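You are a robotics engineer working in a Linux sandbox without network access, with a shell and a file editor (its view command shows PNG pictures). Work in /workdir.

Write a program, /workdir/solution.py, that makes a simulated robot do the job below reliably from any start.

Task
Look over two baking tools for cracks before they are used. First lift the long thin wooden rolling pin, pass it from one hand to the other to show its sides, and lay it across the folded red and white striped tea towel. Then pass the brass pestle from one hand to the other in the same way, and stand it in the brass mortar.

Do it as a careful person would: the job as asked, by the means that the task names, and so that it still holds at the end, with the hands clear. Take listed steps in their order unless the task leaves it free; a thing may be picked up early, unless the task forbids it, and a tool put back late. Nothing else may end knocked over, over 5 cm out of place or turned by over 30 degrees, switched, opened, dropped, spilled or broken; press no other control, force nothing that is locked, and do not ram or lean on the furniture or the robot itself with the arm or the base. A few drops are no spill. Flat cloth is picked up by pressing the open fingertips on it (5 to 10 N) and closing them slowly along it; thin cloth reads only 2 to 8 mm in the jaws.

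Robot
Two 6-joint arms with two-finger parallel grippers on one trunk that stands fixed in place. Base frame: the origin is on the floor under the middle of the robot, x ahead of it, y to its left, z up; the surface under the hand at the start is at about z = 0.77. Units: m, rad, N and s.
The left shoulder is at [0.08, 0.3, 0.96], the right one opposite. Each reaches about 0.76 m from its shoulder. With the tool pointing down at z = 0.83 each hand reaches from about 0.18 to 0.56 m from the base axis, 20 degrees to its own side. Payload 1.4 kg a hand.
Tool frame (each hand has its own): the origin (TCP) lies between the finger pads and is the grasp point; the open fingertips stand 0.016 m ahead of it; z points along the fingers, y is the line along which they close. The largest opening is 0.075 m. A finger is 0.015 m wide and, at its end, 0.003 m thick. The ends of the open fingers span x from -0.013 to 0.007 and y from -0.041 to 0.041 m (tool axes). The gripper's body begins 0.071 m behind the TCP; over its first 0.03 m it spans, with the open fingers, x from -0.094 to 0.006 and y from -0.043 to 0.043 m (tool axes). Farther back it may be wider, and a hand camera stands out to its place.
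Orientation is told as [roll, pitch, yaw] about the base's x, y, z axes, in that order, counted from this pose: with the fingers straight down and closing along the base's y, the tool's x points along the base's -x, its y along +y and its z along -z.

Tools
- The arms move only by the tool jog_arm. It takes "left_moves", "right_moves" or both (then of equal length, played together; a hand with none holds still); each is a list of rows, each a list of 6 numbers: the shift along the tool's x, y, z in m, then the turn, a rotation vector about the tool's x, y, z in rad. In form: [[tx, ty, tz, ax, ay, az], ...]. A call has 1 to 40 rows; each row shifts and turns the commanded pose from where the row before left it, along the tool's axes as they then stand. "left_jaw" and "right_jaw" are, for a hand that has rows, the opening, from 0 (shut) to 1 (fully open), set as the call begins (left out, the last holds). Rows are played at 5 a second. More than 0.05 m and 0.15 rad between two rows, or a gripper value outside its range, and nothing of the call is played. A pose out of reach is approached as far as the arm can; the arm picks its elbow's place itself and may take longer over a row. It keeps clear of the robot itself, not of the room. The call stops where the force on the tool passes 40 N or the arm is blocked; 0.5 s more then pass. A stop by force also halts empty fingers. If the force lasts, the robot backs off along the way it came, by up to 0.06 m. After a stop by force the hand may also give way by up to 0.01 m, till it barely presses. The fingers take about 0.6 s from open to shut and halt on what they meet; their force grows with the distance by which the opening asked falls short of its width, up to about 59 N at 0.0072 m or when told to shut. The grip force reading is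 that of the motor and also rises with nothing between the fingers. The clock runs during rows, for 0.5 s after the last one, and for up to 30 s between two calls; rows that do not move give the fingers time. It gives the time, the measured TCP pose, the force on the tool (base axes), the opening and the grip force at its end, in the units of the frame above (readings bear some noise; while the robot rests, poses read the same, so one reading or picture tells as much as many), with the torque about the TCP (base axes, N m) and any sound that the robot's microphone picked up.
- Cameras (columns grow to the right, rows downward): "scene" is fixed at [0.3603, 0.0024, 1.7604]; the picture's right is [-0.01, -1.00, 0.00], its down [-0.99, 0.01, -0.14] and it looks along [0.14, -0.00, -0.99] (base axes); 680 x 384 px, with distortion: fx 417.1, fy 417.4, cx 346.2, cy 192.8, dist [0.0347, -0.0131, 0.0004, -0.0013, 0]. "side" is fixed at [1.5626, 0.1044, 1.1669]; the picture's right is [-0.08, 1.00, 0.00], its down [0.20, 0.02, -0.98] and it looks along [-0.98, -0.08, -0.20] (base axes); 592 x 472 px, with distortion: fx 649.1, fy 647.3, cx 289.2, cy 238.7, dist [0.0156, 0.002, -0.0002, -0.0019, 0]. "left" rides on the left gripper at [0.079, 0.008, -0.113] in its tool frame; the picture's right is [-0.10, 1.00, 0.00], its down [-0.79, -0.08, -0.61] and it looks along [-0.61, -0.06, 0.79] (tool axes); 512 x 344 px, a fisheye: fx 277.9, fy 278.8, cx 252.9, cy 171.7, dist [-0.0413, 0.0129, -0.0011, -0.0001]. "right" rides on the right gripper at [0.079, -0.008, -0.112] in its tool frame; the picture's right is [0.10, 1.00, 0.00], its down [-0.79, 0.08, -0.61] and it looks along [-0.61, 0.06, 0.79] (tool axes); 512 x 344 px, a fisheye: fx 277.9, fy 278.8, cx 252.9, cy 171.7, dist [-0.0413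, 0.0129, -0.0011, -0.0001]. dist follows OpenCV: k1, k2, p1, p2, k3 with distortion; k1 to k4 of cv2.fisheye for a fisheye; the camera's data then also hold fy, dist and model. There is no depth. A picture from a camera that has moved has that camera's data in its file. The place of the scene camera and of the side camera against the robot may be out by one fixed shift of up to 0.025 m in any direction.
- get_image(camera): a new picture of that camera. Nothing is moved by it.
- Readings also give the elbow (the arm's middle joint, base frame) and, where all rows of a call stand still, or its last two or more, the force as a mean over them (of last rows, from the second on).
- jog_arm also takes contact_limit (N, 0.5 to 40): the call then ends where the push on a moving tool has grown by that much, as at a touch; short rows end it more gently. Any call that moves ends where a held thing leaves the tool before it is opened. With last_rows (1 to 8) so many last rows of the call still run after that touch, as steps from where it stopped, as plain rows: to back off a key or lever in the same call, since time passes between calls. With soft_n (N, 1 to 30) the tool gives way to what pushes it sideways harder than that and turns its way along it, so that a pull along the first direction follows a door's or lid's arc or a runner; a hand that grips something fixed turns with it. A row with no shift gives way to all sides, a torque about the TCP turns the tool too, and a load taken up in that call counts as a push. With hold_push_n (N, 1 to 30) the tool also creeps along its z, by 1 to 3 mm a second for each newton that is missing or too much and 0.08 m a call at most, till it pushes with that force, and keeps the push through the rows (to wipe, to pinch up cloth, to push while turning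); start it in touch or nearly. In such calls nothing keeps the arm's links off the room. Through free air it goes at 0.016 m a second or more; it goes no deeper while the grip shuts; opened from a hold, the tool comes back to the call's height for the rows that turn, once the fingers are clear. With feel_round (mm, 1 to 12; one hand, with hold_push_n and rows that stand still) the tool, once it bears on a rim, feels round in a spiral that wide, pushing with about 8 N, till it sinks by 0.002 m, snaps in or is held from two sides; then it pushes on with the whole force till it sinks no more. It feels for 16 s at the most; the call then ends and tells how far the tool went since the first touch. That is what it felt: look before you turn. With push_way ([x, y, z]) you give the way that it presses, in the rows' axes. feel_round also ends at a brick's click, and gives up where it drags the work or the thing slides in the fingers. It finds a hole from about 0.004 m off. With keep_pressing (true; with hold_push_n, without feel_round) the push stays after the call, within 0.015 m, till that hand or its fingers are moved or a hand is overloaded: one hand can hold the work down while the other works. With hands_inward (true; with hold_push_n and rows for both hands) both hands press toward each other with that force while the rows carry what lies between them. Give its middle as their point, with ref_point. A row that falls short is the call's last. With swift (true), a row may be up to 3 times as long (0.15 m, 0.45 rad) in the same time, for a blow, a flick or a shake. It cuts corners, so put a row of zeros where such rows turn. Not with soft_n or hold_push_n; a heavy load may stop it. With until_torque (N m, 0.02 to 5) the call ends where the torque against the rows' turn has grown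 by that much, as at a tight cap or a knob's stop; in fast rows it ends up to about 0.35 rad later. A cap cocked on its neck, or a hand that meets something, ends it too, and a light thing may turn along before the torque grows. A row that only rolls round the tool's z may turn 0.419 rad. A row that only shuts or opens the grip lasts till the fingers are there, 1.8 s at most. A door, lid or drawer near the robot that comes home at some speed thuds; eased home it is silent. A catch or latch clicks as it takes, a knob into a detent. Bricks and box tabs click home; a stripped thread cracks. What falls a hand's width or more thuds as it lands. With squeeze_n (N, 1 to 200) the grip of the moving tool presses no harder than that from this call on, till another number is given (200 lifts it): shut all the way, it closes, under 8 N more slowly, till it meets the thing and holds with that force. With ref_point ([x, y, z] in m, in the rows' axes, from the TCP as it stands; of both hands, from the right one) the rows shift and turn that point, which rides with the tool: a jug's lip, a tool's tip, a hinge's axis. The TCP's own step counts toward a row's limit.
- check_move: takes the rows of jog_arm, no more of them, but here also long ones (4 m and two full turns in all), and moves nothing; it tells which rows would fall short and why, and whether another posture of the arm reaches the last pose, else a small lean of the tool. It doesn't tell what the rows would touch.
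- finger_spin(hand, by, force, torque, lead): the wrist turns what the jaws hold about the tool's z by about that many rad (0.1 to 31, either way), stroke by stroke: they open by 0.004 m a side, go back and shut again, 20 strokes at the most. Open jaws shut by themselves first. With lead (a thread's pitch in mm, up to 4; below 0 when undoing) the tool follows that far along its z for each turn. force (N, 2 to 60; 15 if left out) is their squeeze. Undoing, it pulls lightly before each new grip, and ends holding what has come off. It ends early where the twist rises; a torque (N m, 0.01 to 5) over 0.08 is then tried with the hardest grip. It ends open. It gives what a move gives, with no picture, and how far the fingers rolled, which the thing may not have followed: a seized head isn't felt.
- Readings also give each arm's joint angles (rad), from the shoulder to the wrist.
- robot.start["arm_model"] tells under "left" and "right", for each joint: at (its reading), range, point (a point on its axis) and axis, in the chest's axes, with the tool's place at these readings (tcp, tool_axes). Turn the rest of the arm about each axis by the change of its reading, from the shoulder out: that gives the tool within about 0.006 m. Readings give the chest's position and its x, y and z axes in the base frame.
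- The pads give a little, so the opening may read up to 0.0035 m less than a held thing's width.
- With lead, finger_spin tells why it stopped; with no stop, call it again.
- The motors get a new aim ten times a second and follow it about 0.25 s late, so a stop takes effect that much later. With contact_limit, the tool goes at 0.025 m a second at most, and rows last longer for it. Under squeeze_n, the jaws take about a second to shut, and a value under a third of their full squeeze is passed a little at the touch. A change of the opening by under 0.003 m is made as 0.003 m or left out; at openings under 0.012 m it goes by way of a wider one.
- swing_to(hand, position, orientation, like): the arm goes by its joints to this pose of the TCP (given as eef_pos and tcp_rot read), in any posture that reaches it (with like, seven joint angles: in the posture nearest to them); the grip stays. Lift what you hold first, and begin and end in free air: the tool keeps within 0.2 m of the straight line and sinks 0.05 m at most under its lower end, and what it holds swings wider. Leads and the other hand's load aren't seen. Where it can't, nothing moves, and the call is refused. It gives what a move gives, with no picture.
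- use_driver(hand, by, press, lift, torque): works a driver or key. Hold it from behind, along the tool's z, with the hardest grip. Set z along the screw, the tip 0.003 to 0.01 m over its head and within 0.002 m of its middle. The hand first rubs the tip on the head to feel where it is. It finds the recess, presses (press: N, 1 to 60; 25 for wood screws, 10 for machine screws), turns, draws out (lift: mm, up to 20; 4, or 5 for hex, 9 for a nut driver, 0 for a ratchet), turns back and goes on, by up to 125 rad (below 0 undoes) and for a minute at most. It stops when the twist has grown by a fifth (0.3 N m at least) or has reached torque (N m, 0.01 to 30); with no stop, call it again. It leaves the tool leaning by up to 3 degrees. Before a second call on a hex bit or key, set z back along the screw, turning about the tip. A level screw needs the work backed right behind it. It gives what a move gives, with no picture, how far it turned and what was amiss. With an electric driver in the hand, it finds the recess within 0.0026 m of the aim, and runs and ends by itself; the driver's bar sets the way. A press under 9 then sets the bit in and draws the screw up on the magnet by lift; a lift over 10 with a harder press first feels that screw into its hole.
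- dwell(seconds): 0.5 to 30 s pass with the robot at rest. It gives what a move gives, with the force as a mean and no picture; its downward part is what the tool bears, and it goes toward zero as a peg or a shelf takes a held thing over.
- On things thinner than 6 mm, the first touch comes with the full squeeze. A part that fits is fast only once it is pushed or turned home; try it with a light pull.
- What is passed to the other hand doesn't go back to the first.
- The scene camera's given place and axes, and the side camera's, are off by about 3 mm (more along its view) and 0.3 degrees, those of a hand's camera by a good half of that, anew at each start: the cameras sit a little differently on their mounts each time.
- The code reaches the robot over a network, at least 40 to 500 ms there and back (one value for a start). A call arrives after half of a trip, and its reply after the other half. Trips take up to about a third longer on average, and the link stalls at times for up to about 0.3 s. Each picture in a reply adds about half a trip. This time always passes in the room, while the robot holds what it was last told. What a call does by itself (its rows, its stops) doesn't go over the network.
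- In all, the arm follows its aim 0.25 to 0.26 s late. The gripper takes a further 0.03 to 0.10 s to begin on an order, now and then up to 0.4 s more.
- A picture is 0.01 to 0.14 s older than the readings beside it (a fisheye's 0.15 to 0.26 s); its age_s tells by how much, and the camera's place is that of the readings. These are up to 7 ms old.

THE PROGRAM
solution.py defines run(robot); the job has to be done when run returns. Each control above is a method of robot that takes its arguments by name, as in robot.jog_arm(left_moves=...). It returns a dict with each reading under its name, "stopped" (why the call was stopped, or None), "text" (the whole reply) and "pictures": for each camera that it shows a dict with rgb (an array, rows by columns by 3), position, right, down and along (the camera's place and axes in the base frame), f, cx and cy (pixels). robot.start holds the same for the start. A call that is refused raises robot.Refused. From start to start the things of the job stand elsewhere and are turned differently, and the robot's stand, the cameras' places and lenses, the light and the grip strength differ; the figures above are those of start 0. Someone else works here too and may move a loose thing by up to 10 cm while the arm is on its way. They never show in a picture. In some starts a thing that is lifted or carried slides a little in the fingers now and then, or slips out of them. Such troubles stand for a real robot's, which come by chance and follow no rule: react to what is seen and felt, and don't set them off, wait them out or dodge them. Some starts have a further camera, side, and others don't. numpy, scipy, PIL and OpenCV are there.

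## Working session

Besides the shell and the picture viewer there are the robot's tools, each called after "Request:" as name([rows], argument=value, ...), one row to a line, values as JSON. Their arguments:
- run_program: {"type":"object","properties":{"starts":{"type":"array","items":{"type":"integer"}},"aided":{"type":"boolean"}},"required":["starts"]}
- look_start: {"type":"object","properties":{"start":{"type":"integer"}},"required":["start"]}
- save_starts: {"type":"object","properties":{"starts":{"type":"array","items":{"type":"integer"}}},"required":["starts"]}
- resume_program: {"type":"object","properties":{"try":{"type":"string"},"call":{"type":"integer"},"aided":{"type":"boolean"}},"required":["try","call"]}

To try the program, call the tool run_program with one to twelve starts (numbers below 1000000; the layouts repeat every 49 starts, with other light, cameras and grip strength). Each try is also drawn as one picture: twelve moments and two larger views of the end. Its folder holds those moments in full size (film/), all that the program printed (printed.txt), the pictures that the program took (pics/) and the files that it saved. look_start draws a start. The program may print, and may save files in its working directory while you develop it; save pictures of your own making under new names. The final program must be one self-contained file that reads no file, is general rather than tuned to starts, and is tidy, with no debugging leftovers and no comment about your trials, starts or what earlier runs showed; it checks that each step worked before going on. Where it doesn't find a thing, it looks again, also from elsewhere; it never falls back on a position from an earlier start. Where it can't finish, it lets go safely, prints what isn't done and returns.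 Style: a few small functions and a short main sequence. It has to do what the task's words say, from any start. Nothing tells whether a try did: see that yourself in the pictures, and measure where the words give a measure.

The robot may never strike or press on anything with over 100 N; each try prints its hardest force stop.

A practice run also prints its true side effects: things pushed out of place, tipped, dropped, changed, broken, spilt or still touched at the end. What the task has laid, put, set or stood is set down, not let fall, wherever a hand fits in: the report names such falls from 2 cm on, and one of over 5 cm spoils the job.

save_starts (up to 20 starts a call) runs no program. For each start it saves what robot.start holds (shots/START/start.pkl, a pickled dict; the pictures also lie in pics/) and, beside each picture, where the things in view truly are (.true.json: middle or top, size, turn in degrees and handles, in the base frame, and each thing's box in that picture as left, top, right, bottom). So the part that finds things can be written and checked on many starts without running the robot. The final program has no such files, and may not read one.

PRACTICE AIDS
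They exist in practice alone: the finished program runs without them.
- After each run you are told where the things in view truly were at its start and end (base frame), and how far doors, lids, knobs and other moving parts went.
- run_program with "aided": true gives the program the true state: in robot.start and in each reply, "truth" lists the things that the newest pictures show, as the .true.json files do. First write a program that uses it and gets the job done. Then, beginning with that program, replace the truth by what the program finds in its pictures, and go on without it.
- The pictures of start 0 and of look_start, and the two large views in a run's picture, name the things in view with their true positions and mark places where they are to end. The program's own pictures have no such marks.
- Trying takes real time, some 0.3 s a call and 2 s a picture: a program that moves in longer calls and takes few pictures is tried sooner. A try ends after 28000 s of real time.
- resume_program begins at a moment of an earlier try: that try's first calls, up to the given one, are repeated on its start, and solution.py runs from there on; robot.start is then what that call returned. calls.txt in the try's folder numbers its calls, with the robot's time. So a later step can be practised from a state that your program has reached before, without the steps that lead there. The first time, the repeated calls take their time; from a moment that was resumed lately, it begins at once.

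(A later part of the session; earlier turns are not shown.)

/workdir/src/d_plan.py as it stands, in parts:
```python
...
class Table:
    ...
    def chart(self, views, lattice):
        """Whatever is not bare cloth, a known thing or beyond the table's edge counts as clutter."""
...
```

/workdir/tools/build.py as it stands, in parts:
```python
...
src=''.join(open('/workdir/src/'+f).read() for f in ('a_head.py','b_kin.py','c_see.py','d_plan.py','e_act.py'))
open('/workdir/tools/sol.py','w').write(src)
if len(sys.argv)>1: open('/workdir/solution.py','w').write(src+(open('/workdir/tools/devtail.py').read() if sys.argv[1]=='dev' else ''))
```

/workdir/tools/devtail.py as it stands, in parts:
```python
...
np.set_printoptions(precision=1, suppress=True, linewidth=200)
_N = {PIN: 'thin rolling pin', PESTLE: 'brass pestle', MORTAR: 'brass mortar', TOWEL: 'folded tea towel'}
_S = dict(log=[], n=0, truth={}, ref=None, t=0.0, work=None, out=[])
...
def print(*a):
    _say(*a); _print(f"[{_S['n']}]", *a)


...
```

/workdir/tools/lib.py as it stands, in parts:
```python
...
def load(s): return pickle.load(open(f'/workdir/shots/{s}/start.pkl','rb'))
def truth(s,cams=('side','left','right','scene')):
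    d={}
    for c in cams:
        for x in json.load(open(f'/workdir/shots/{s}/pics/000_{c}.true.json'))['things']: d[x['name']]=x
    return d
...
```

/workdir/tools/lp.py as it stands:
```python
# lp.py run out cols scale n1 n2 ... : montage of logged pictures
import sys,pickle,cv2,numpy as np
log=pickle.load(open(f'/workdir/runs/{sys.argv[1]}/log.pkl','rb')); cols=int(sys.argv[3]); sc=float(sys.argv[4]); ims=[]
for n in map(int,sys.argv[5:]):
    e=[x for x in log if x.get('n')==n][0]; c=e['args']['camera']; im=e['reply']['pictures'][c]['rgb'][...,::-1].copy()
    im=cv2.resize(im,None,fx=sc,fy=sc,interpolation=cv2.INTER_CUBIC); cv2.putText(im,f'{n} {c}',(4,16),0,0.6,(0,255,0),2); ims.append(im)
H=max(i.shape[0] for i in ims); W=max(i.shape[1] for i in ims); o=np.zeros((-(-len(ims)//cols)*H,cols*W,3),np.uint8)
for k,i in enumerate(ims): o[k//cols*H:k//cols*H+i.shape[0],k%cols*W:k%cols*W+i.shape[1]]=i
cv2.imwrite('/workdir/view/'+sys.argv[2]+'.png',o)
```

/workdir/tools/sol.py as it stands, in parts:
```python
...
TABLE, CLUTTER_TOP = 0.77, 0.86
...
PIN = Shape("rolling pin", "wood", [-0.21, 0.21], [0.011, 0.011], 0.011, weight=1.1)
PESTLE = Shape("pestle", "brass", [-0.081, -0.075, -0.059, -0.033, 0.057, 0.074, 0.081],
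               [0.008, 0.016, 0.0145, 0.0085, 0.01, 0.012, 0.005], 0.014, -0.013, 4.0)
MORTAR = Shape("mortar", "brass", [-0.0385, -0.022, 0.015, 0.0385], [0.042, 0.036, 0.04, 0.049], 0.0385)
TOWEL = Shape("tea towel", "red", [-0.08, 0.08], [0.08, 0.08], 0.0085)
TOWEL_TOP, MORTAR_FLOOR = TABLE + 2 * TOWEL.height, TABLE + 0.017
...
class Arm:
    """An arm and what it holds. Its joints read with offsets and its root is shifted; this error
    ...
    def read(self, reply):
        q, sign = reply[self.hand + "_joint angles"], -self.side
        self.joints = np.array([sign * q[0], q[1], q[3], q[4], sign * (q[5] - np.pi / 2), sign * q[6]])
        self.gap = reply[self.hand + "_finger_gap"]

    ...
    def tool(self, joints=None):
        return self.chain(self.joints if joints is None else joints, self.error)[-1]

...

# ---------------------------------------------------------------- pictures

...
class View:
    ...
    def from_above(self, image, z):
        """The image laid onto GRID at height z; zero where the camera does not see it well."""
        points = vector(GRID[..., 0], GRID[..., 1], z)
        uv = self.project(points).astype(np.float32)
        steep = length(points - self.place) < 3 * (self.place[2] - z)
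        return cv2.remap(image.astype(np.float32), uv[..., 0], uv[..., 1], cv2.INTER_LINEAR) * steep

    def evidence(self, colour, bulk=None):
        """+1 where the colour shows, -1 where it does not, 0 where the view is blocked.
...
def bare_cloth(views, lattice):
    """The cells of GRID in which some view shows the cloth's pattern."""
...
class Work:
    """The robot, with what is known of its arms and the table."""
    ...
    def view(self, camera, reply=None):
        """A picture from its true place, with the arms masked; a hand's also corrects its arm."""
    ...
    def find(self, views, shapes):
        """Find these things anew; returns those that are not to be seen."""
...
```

```bash
cd /workdir && for s in 21 4 6; do echo == $s; grep -v 'register\|plan_route\|slide' runs/010_start$s/dev.txt | head -30 | cut -c1-230; done
```

```text
== 21
[  5   5.1] find mor[705 114 808] err[ 0.   0.  -0.2] tilt0 | NO tea towel | rol[452  89 781]h90 s0.1 err[ 0.4 -1.   0. ] tilt9 | pes[548 229 784]h-7 s-0.2 err[ 3.5 -0.7 -0.4] tilt91
[  8  15.1] find tea[ 610 -163  778]h15 s0.0 err[-8.4  4.8  0.5] tilt0
[  9  19.6] plan_take left 3.9
[  9  19.6] plan_goal right 1161.2 st139 ln31.1 w-1 off[ 0.  0. -0.]
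[  9  19.6] plan_take right 4.3
[  9  19.6] plan_goal left 1173.0 st138 ln31.5 w-1 off[0. 0. 0.]
[  9  19.6] plan_take left 3.9
[ 12  23.9] check_place 4.6 rol[452  93 780]h90 s0.1 err[ 0.6  3.5 -0.7] tilt9
[ 12  23.9] plan_take left 3.5
[ 18  33.9] clasp left gap21.1 st-1 ln18.5 w-1 off[ 2.2 -0.   6.5] rol[457  93 780]h91 s0.1 err[-1.   3.6 -0.7] tilt10
[ 19  37.2] plan_goal right 1161.2 st139 ln31.1 w-1 off[ 0.  0. -0.]
[ 24  48.4] fit rol m0.87
[ 24  48.4] check_grip left gap21.0 st3 ln18.7 w-1 off[ 3.6  1.3 10.6] rol[530  47 892]h-137 s-0.9 err[ 1.5 -0.1 -2. ] tilt25
[ 27  56.2] clasp right gap21.1 st140 ln31.2 w-1 off[0. 0. 0.] rol[529  47 892]h-137 s-1.0 err[ 0.6  0.5 -2.3] tilt25
[ 30  63.7] plan_goal right 1157.8 st140 ln31.2 w-1 off[0. 0. 0.]
[ 35  76.0] touch_down miss[1.  2.  5.7] F[-1.8 -0.9  7.9] right gap21.1 st140 ln31.2 w-1 off[0. 0. 0.] rol[ 471 -113  789]h-107 s-1.1 err[-0.2 -1.4  3.3] tilt80
[ 42  84.0] find mor[705 114 808] err[-0.2  0.  -0.2] tilt0 | NO tea towel | rol[ 472 -108  781]h73 s0.1 err[ 0.8  2.9 -0.4] tilt82 | pes[547 229 784]h-8 s-0.1 err[ 2.3 -0.5  0. ] tilt91
[ 45  93.8] find tea[ 608 -163  778]h15 s0.0 err[-10.9   4.8   0.5] tilt0
[ 46  98.3] plan_take right 10.0
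[ 46  98.3] plan_take right 10.0
[ 49 101.5] check_place 1.1 rol[ 472 -108  779]h73 s-0.1 err[ 0.9  2.9 -1.5] tilt82
[ 49 101.5] plan_take right 9.9
[ 55 111.1] clasp right gap21.0 st-46 ln34.2 w1 off[5.9 0.  8.7] rol[ 472 -108  779]h73 s-0.1 err[ 2.1  2.1 -1.6] tilt81
[ 56 114.5] plan_goal right 1232.0 st-46 ln34.2 w1 off[5.9 0.  8.7]
[ 62 124.5] touch_down miss[-0.7 -0.3 -1.6] F[-1.1 -1.7  3.1] right gap21.0 st-46 ln34.2 w1 off[5.9 0.  8.7] rol[ 444 -103  779]h68 s0.0 err[ 1.2  2.4 -1.6] tilt77
[ 69 132.6] find mor[705 114 808] err[-0.1  0.2 -0.3] tilt0 | NO tea towel | rol[ 438 -102  781]h67 s-0.0 err[ 1.   1.2 -0.4] tilt103 | pes[547 229 784]h-8 s-0.1 err[ 2.3 -0.6 -0. ] tilt91
[ 72 143.2] find tea[ 608 -163  778]h15 s0.0 err[-10.9   4.8   0.5] tilt0
[ 73 147.7] plan_take right 4.5
[ 73 147.7] plan_take right 4.5
[ 76 151.1] check_place 0.6 rol[ 438 -102  781]h67 s-0.2 err[ 0.5  0.9 -0.3] tilt103
== 4
[  5   4.8] find mor[536 195 807] err[ 0.   0.  -0.5] tilt0 | NO tea towel | rol[479  23 781]h48 s-0.1 err[-0.9 -1.8 -0.3] tilt0 | pes[433 121 783]h38 s-0.2 err[ 1.3  0.2 -0.8] tilt91
[  8  14.6] find tea[645 -80 778]h5 s0.0 err[-15.    4.6   0.5] tilt0
[  9  19.0] plan_take left 4.2
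[  9  19.0] plan_goal right 1132.0 st136 ln30.3 w-1 off[0. 0. 0.]
[  9  19.0] plan_take right 4.3
[  9  19.0] plan_goal left 1137.9 st126 ln30.0 w-1 off[0. 0. 0.]
[  9  19.0] plan_take left 4.2
[ 12  24.5] check_place 1.0 rol[479  22 782]h47 s-0.4 err[-1.2 -2.1  0.6] tilt0
[ 12  24.5] plan_take left 3.3
[ 18  35.0] clasp left gap20.9 st1 ln14.9 w-1 off[1.2 0.  4.7] rol[476  25 782]h47 s-0.4 err[-1.2 -2.4 -0.2] tilt1
[ 19  38.1] plan_goal right 1132.0 st136 ln30.3 w-1 off[0. 0. 0.]
[ 24  47.8] fit rol m0.90
[ 24  47.8] check_grip left gap20.9 st4 ln14.8 w1 off[ 1.3 -1.   4.9] rol[471  24 905]h-131 s-2.5 err[ 2.3  1.2 -1.1] tilt11
[ 29  57.7] clasp right gap21.1 st136 ln29.9 w-1 off[-0.1  0.  -0.1] rol[470  23 907]h-131 s-2.8 err[1.  1.  2.5] tilt11
[ 32  66.0] plan_goal right 1129.2 st136 ln29.9 w-1 off[-0.1  0.  -0.1]
[ 37  77.1] touch_down miss[ 2.3  1.1 -2. ] F[-1.  -0.6  4. ] right gap21.1 st136 ln29.9 w-1 off[-0.1  0.  -0.1] rol[465 -84 780]h-133 s-0.5 err[ 6.6 -3.  -0.9] tilt63
[ 44  84.9] find mor[536 196 807] err[-0.1  0.2 -0.7] tilt0 | NO tea towel | rol[457 -84 779]h47 s0.3 err[-0.7 -3.1 -1.7] tilt63 | pes[433 120 783]h38 s-0.1 err[ 1.4  0.  -1.3] tilt91
[ 47  94.6] find tea[648 -80 778]h5 s0.0 err[-12.5   4.6   0.5] tilt0
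[ 48  99.1] plan_take right 4.4
[ 48  99.1] plan_take right 4.4
[ 51 102.7] check_place 2.2 rol[458 -82 779]h47 s0.1 err[ 0.2 -1.2 -2.5] tilt63
[ 51 102.7] plan_take right 4.0
[ 53 107.6] !!  None
[ 53 107.6] Trouble: stopped in row 6 (right hand): the force on the tool passed its limit at 40 N (the readings are from after the stop); the commanded pose is now the measured one
[ 58 111.8] find mor[536 196 808] err[-0.1  0.3 -0.3] tilt0 | NO tea towel | rol[ 481 -105  782]h48 s-0.1 err[ 0.2 -0.6  0.5] tilt99 | pes[433 121 783]h38 s-0.2 err[ 1.3  0.2 -0.7] tilt91
[ 61 122.3] find tea[648 -80 778]h5 s0.0 err[-12.5   4.6   0.5] tilt0
[ 62 126.7] plan_take right 4.4
[ 62 126.7] plan_take right 4.4
[ 65 130.2] check_place 1.3 rol[ 481 -105  780]h47 s-0.3 err[ 0.2 -0.5 -0.8] tilt99
[ 65 130.2] plan_take right 4.1
== 6
[  5   4.9] find mor[787 -33 808] err[ 0.   0.  -0.4] tilt0 | tea[ 473 -263  778]h65 s0.0 err[-5.2 -6.7  0.5] tilt0 | rol[549 -43 781]h122 s0.2 err[0.4 0.6 0.2] tilt0 | pes[713  66 784]h-53 s-0.0 err[ 2.5 -5.  -0.1] tilt91
[  5   4.9] plan_take left 4.3
[  5   4.9] plan_goal right 14.6 st118 ln13.9 w-1 off[ 0.  0. -0.]
[  5   4.9] plan_take right 6.5
[  5   4.9] plan_goal left 15.2 st117 ln25.0 w-1 off[0. 0. 0.]
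[  5   4.9] plan_take left 4.3
[  8  16.0] check_place 1.6 rol[548 -42 781]h122 s0.3 err[-0.4  1.9 -0.4] tilt0
[  8  16.0] plan_take left 3.5
[ 14  25.4] clasp left gap21.1 st8 ln23.4 w-1 off[2.8 0.  6.5] rol[547 -43 781]h122 s0.3 err[-1.1  0.8 -0.4] tilt1
[ 15  28.6] plan_goal right 14.6 st118 ln13.9 w-1 off[ 0.  0. -0.]
[ 20  37.2] fit rol m0.89
[ 20  37.2] check_grip left gap21.1 st-11 ln23.1 w1 off[3.8 1.3 8.8] rol[ 426 -192  881]h-143 s-16.5 err[ 6.9 -1.5  0.3] tilt42
[ 23  44.5] clasp right gap20.8 st119 ln13.3 w-1 off[-1.2  0.  -5. ] rol[ 426 -193  882]h-143 s-16.4 err[ 8.  -1.7  1.4] tilt42
[ 26  53.6] plan_goal right 15.1 st119 ln13.3 w-1 off[-1.2  0.  -5. ]
[ 26  53.6] plan_goal right 15.1 st119 ln13.3 w-1 off[-1.2  0.  -5. ]
[ 31  63.6] fit rol m0.87
[ 31  63.6] check_grip right gap20.8 st117 ln13.1 w-1 off[-0.3 -1.6 -1.2] rol[ 461 -260  886]h156 s-0.4 err[ 5.1 -2.7 -0.2] tilt66
[ 31  63.6] find tea[ 480 -243  778]h65 s0.0 err[ 2.3 13.3  0.5] tilt0
[ 31  63.6] check_place 21.4 tea[ 480 -243  778]h65 s0.0 err[ 2.3 13.3  0.5] tilt0
[ 31  63.6] plan_goal right 14.0 st117 ln13.1 w-1 off[-0.3 -1.6 -1.2]
[ 36  69.6] fit rol m0.85
[ 36  69.6] check_grip right gap20.8 st119 ln13.3 w-1 off[-0.3 -1.4 -1.3] rol[ 489 -279  875]h156 s0.6 err[ 6.5 -3.8 -0.7] tilt66
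[ 36  69.6] find tea[ 480 -245  778]h70 s0.0 err[ 2.3 10.8  0.5] tilt0
[ 36  69.6] check_place 2.5 tea[ 480 -245  778]h70 s0.0 err[ 2.3 10.8  0.5] tilt0
[ 36  69.6] plan_goal right 14.0 st119 ln13.3 w-1 off[-0.3 -1.4 -1.3]
[ 39  77.8] touch_down miss[ 0.1 -0.6 -2.6] F[-0.8 -0.8  2. ] right gap20.8 st119 ln13.3 w-1 off[-0.3 -1.4 -1.3] rol[ 479 -245  795]h160 s0.2 err[ 7.7 -1.6 -2. ] tilt66
[ 42  77.8] find NO tea towel
[ 42  77.8] Trouble: the tea towel is no longer to be seen
[ 47  86.2] find mor[788 -33 806] err[ 1.1 -0.  -2.2] tilt0 | tea[ 473 -258  778]h65 s0.0 err[-5.2 -1.7  0.5] tilt0 | pes[712  67 784]h-52 s-0.1 err[ 1.5 -3.8 -0.5] tilt91
[ 47  86.2] plan_goal right 14.0 st119 ln13.3 w-1 off[-0.3 -1.4 -1.3]
```

```bash
cd /workdir && cat > tools/rp.py <<'EOF'
# replay helpers: rebuild the views of a logged look
import sys,pickle; sys.path.insert(0,'/workdir/tools')
from sol import *
np.set_printoptions(precision=1,suppress=True,linewidth=200)
SH={s.name:s for s in (PIN,PESTLE,MORTAR,TOWEL)}
N={PIN:'thin rolling pin',PESTLE:'brass pestle',MORTAR:'brass mortar',TOWEL:'folded tea towel'}
class R: pass
_c={}
def logof(run):
    if run not in _c:
        _c.clear(); log=pickle.load(open(f'/workdir/runs/{run}/log.pkl','rb')); r=R(); r.start=log[0]['reply']; _c[run]=log,Work(r)
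    return _c[run]
def looks(run):
    log,_=logof(run); out=[]; cur=[]
    for e in log[1:]:
        if e['kind']=='pic':
            cur.append(e['n'])
            if e['args']['camera']=='scene': out.append(cur); cur=[]
        else: cur=[]
    return out
def replay(run,ns):
    log,w=logof(run); views=[]; truth={}
    for n in ns:
        e=[x for x in log if x.get('n')==n][0]
        for a,q,g,er,ld in zip(w.arms,e['joints'],e['gap'],e['err'],e['load']):
            a.joints,a.gap,a.error,a.load=q,g,er,ld and (SH[ld[0]],ld[1]); a.fixes=a.fixes[:1]
        learn=Arm.learn; Arm.learn=lambda *a: None
        views.append(w.view(e['args']['camera'],e['reply'])); views[-1].rgb=e['reply']['pictures'][e['args']['camera']]['rgb']; Arm.learn=learn
        w.table.poses={SH[k]:v for k,v in e['poses'].items()}
        t=e['reply'].get('truth') or []
        for x in (t['things'] if isinstance(t,dict) else t): truth[x['name']]=x
    return w,views[::-1],truth
def top(v,z=TABLE): return np.dstack([v.from_above(v.rgb[...,k],z) for k in (2,1,0)])[::-1,::-1].astype(np.uint8)
def grey(m): return cv2.cvtColor(((m.clip(-1,1)+1)*127).astype(np.uint8)[::-1,::-1],cv2.COLOR_GRAY2BGR)
def save(name,rows,sc=1): cv2.imwrite(f'/workdir/view/{name}.png',cv2.resize(np.vstack([np.hstack(r) for r in rows]),None,fx=sc,fy=sc,interpolation=cv2.INTER_AREA))
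EOF
cat > /tmp/t.py <<'EOF'
import sys; sys.path.insert(0,'/workdir/tools')
from rp import *
rows=[]
for run,ns in (('010_start21',(3,4,5)),('010_start4',(3,4,5)),('010_start6',(40,41,42)),('010_start34',(3,4,5))):
    w,V,t=replay(run,ns)
    rows.append([x for v in V for x in (top(v,TOWEL_TOP),grey(v.from_above(v.evidence('red'),TOWEL_TOP)))])
save('a',rows,0.65)
EOF
python /tmp/t.py
```

```text
(no output)
```

View /workdir/view/a.png

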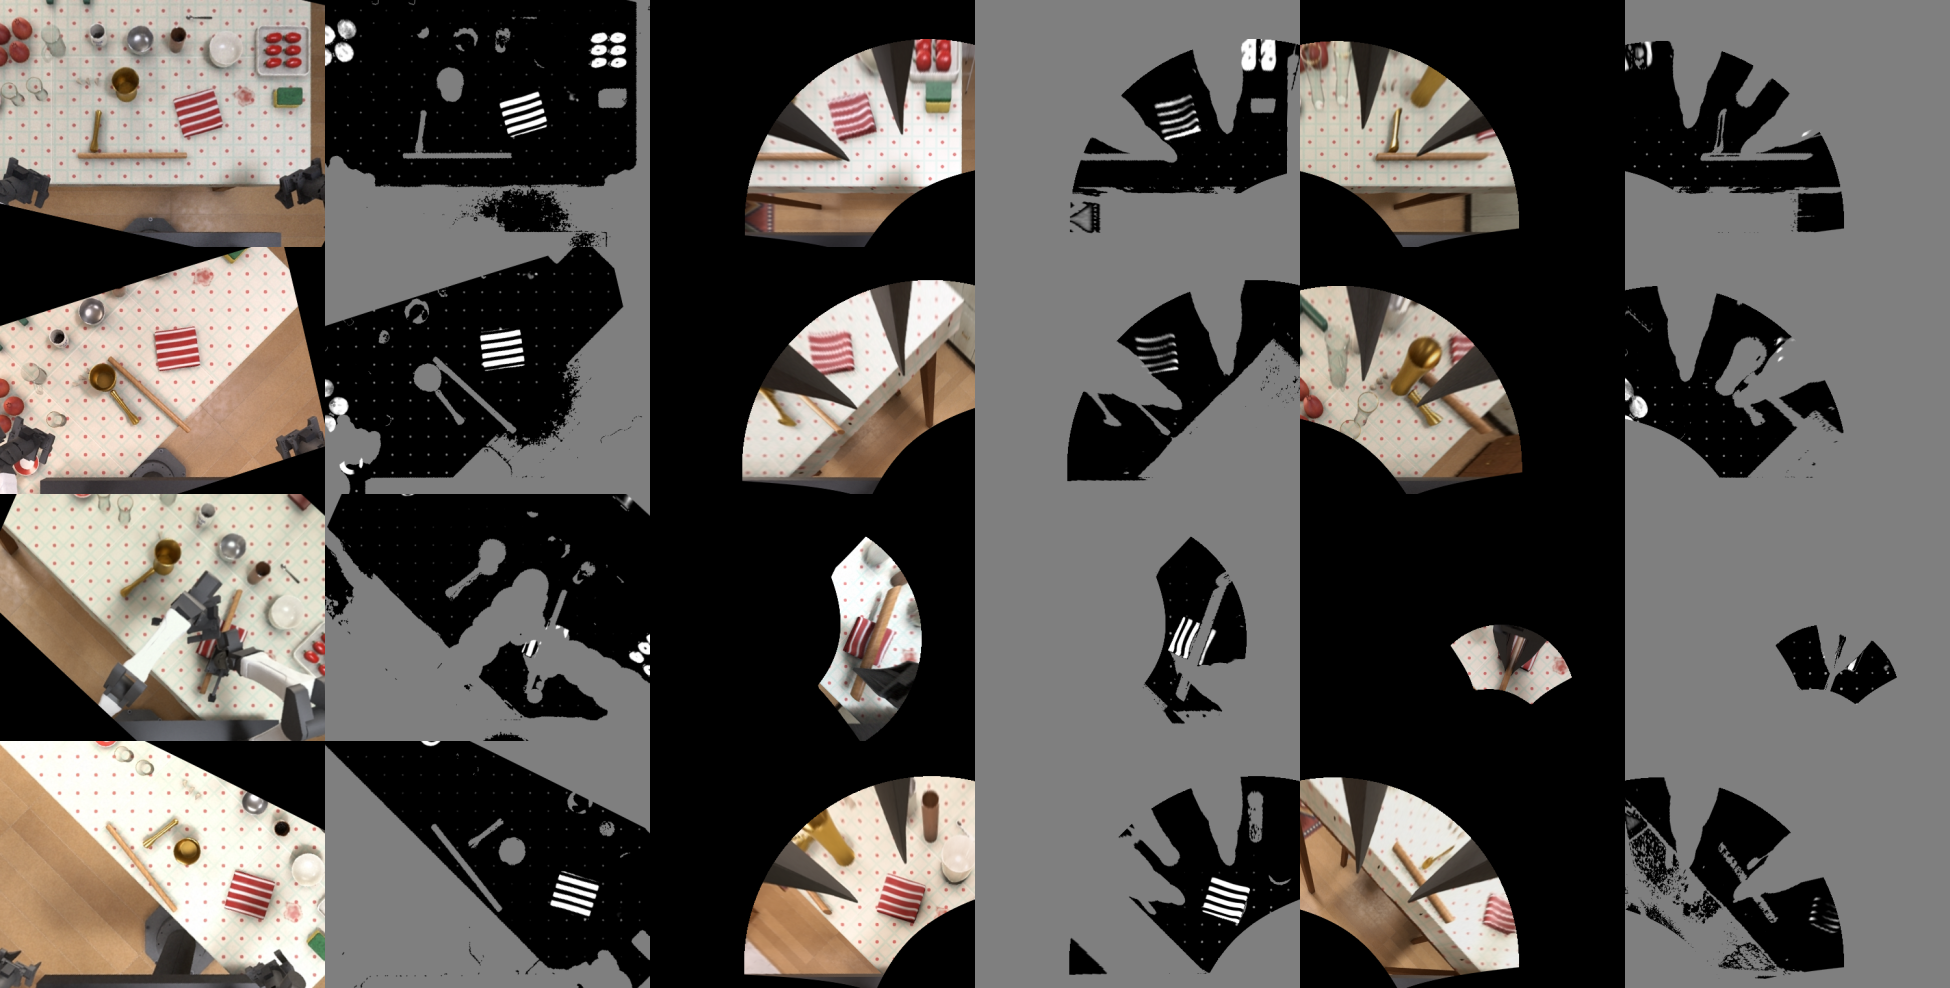

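```bash
cd /workdir && cat > /tmp/t.py <<'EOF'
import sys; sys.path.insert(0,'/workdir/tools')
from rp import *
rows=[]
for run,ns in (('010_start34',(3,4,5)),('010_start7',(3,4,5)),('010_start1',(3,4,5)),('010_start6',(3,4,5))):
    w,V,t=replay(run,ns); w.find(V[:1],[TOWEL,MORTAR,PIN,PESTLE]); w.table.chart(V,w.lattice)
    rows.append([top(V[0]),grey(bare_cloth(V[:1],w.lattice)*2.-1),grey(bare_cloth(V,w.lattice)*2.-1),grey(np.sign(w.table.clutter)*0.6+np.sign(w.table.edge)*0.4)])
save('a',rows,0.8)
EOF
python /tmp/t.py; python tools/lp.py 010_start7 b 3 1.0 27 28 29; python tools/lp.py 010_start4 c 2 1.3 50 51 57 58
```

```text
(no output)
```

View /workdir/view/a.png

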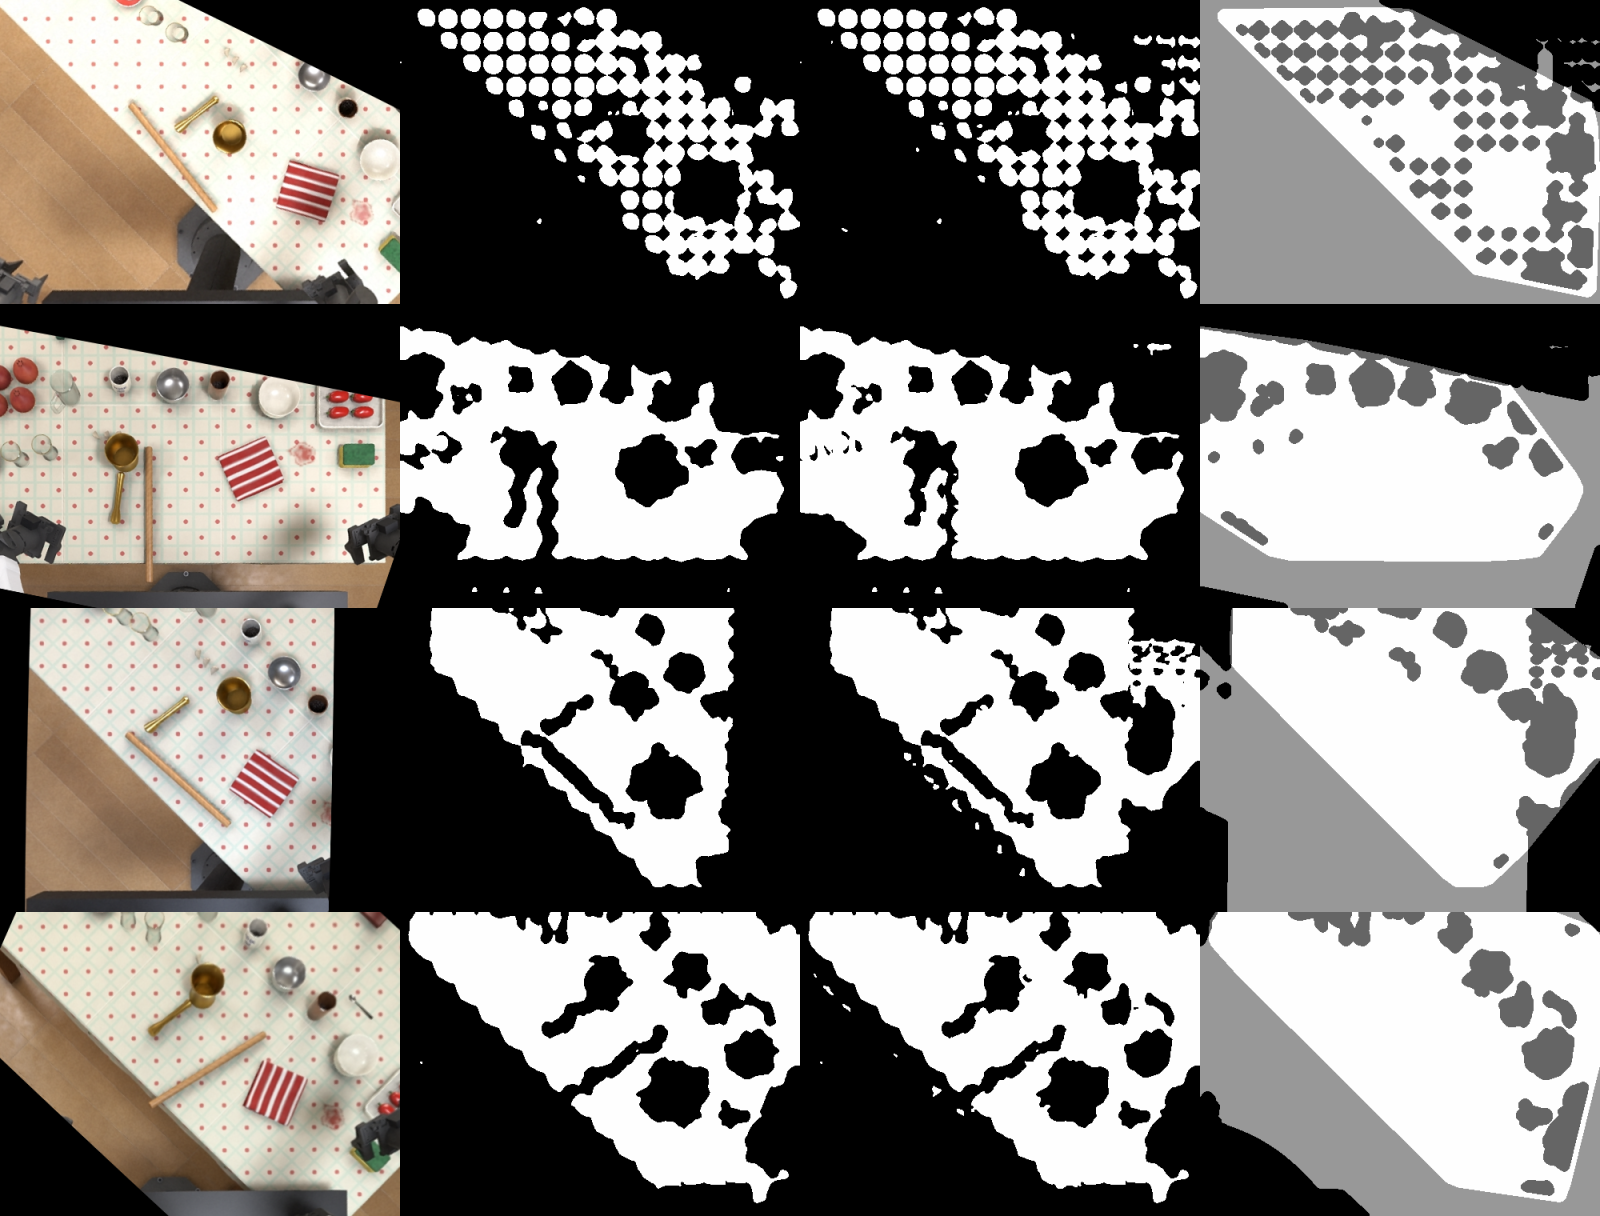

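View /workdir/view/b.png

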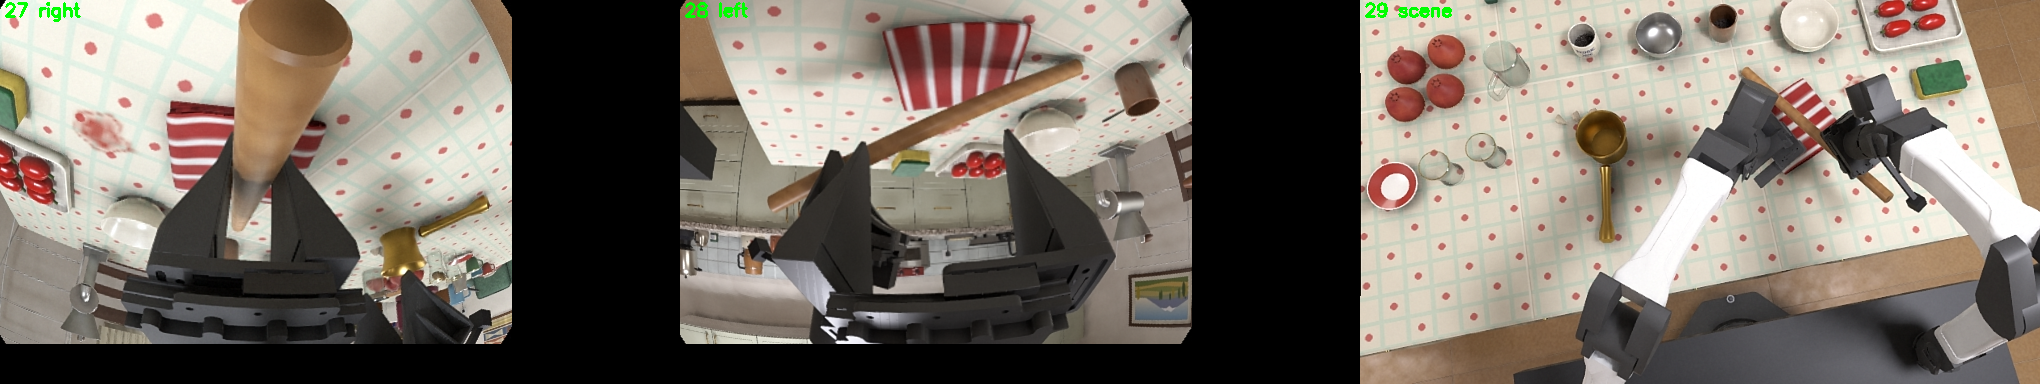

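View /workdir/view/c.png

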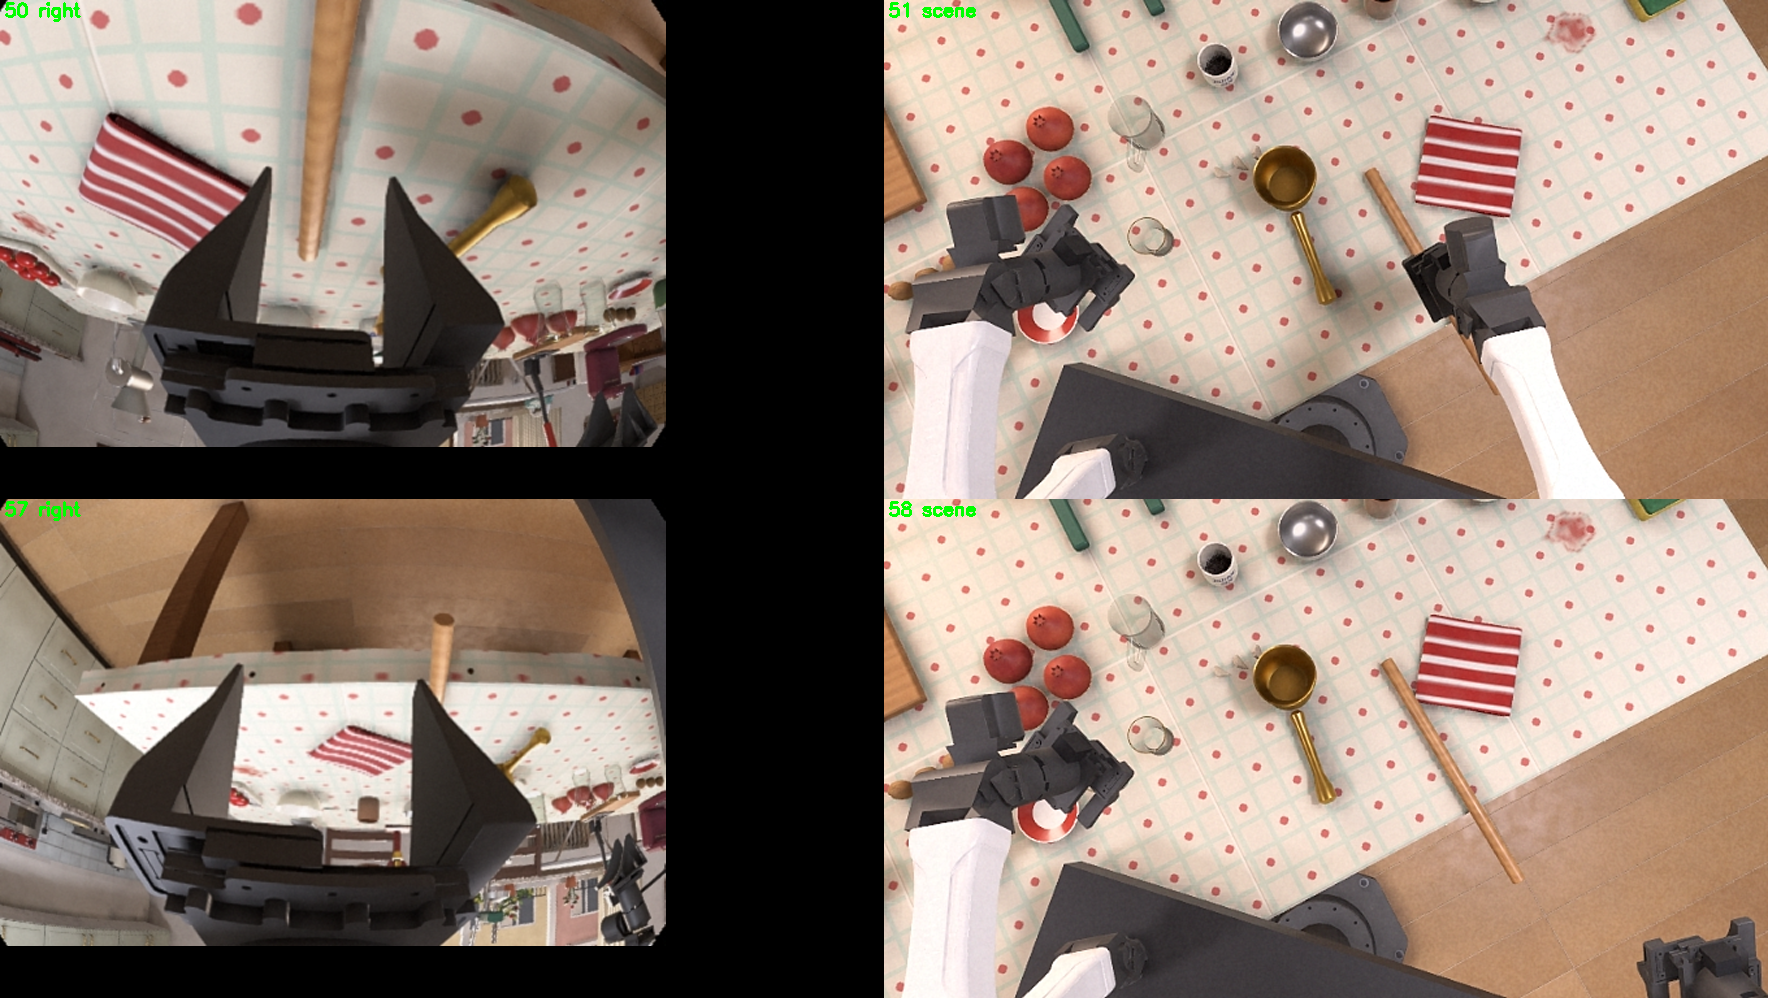

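```bash
cd /workdir && cat > /tmp/t.py <<'EOF'
import sys; sys.path.insert(0,'/workdir/tools')
from rp import *
np.set_printoptions(precision=3)
for run in ('010_start4','010_start21'):
  log,w=logof(run)
  for i,e in enumerate(log):
    if e['kind']=='jog' and e['reply']['stopped']:
        for x in log[i-1:i+1]:
            if x['kind']!='jog': continue
            r=x['reply']; a=w.arms[1]; a.read(r); a.error=x['err'][1]
            print(run,x['n'],len(x['args']['right_moves']),r['right_eef_pos'],r['right_tcp_rot'],r['right_force'],r['right_ft_torque'],a.joints,'true tcp',a.tool()[0],'aim',x['aim'][1][0],'gap',r['right_finger_gap'])
        print(np.array(e['args']['right_moves'])[[0,1,-2]])
print(e['reply'].keys())
EOF
python /tmp/t.py; sed -n '/^\[ 48/,/^\[ 58/p' runs/010_start4/dev.txt | cut -c1-200
```

```text
010_start4 52 2 [0.4396, -0.082, 0.8714] [0.015, -0.358, 0.787] [-3.1, -0.8, 0.8] [-0.01, 0.04, -0.01] [ 0.504  0.543  1.566  0.693 -0.112 -0.265] true tcp [ 0.441 -0.099  0.877] aim [ 0.441 -0.082  0.867] gap 0.05
010_start4 53 6 [0.4515, -0.073, 0.7867] [0.012, -0.362, 0.782] [0.2, 0.5, 0.6] [0.05, 0.06, 0.0] [ 0.511  0.724  1.628  0.442 -0.107 -0.255] true tcp [ 0.454 -0.088  0.793] aim [ 0.45  -0.071  0.775] gap 0.05
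[[ 0.007  0.002  0.015 -0.007  0.015 -0.   ]
 [ 0.004 -0.     0.019  0.    -0.     0.   ]
 [ 0.001 -0.001  0.019  0.002 -0.006 -0.   ]]
010_start4 120 2 [0.4445, -0.0769, 0.8727] [0.017, -0.361, 0.675] [2.3, 1.1, 1.3] [-0.08, 0.03, -0.03] [ 0.513  0.559  1.536  0.693 -0.075 -0.154] true tcp [ 0.445 -0.093  0.879] aim [ 0.444 -0.074  0.869] gap 0.05
010_start4 121 6 [0.4542, -0.0703, 0.7865] [0.019, -0.356, 0.675] [-0.7, 0.8, 0.4] [0.03, 0.03, 0.02] [ 0.515  0.738  1.606  0.449 -0.075 -0.152] true tcp [ 0.456 -0.086  0.793] aim [ 0.452 -0.068  0.776] gap 0.05
[[ 0.009 -0.002  0.015 -0.003  0.012  0.002]
 [ 0.004 -0.     0.019 -0.     0.    -0.   ]
 [ 0.002 -0.     0.019  0.001 -0.005 -0.001]]
010_start4 210 2 [0.4374, -0.0625, 0.8703] [0.018, -0.351, 0.588] [-4.1, -3.6, 0.3] [0.03, -0.06, 0.1] [ 0.553  0.571  1.525  0.695 -0.03  -0.031] true tcp [ 0.438 -0.078  0.877] aim [ 0.437 -0.066  0.871] gap 0.05
010_start4 211 6 [0.4477, -0.0563, 0.7863] [0.019, -0.337, 0.583] [-2.0, -1.3, -1.0] [0.0, -0.13, -0.01] [ 0.553  0.756  1.573  0.478 -0.028 -0.028] true tcp [ 0.449 -0.072  0.792] aim [ 0.45  -0.058  0.778] gap 0.05
[[ 0.006  0.002  0.018  0.     0.007 -0.003]
 [ 0.004 -0.001  0.019 -0.     0.001  0.001]
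 [ 0.001 -0.001  0.019  0.    -0.006  0.   ]]
010_start4 274 2 [0.4413, -0.0679, 0.873] [0.019, -0.352, 0.599] [-3.6, -2.0, -1.1] [0.05, -0.04, 0.05] [ 0.538  0.569  1.517  0.703 -0.04  -0.058] true tcp [ 0.442 -0.083  0.88 ] aim [ 0.442 -0.068  0.87 ] gap 0.05
010_start4 275 6 [0.449, -0.0613, 0.7864] [0.023, -0.346, 0.599] [-0.5, 0.4, 0.3] [0.05, 0.05, 0.0] [ 0.541  0.744  1.595  0.459 -0.042 -0.056] true tcp [ 0.45  -0.077  0.793] aim [ 0.449 -0.063  0.776] gap 0.05
[[ 0.008  0.001  0.016 -0.004  0.003  0.001]
 [ 0.005 -0.     0.019  0.001  0.003 -0.   ]
 [ 0.002 -0.     0.019  0.001 -0.002 -0.   ]]
010_start21 226 3 [0.4386, -0.0845, 0.8762] [-0.004, -0.321, 1.799] [-4.4, -2.6, -1.1] [0.01, -0.06, 0.06] [ 0.494  0.642  1.368  1.042 -0.309 -1.292] true tcp [ 0.433 -0.102  0.877] aim [ 0.438 -0.084  0.874] gap 0.0499
010_start21 227 6 [0.434, -0.0746, 0.7895] [-0.002, -0.323, 1.801] [0.8, -0.4, 0.5] [0.03, -0.06, 0.03] [ 0.518  0.761  1.529  0.756 -0.309 -1.267] true tcp [ 0.428 -0.092  0.79 ] aim [ 0.429 -0.075  0.779] gap 0.0499
[[ 0.005  0.004  0.018 -0.01   0.003  0.001]
 [ 0.004  0.     0.019 -0.001  0.     0.001]
 [ 0.004  0.     0.019 -0.001  0.     0.001]]
dict_keys(['stopped', 'text', 'time', 'left_eef_pos', 'left_tcp_rot', 'left_force', 'left_ft_torque', 'left_finger_gap', 'left_gripper_force', 'left_joint angles', 'left_elbow', 'right_eef_pos', 'right_tcp_rot', 'right_force', 'right_ft_torque', 'right_finger_gap', 'right_gripper_force', 'right_joint angles', 'right_elbow', "left joints allow a turn about the tool's z of", 'chest position', 'chest axes', 'stops so far', 'truth'])
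[ 48  99.1] plan_take right 4.4
[ 48  99.1] plan_take right 4.4
[ 48  99.1] plan_route right to[442. -98. 875.] worst0.0
[ 50 102.7] register [-4.2  0.5  0.8][-0.   0.3  0.1]
[ 51 102.7] check_place 2.2 rol[458 -82 779]h47 s0.1 err[ 0.2 -1.2 -2.5] tilt63
[ 51 102.7] plan_take right 4.0
[ 52 105.7] slide right miss[-0.7 -0.6  2.5][0.  0.1 0.1] F[-3.1 -0.8  0.8]
[ 53 107.6] !!  None
[ 53 107.6] Trouble: stopped in row 6 (right hand): the force on the tool passed its limit at 40 N (the readings are from after the stop); the commanded pose is now the measured one
[ 53 107.6] plan_route left to[300. 382. 965.] worst0.0
[ 54 108.7] plan_route right to[ 296. -419.  973.] worst1.7
[ 56 111.8] register [ 0.8 -1.   0.2][-0.4 -0.4  0.1]
[ 57 111.8] register [-10.    8.8   5.8][-0.1 -0.5 -1.5]
[ 58 111.8] find mor[536 196 808] err[-0.1  0.3 -0.3] tilt0 | NO tea towel | rol[ 481 -105  782]h48 s-0.1 err[ 0.2 -0.6  0.5] tilt99 | pes[433 121 783]h38 s-0.2 err[ 1.3  0.2 -0.7] tilt91
```

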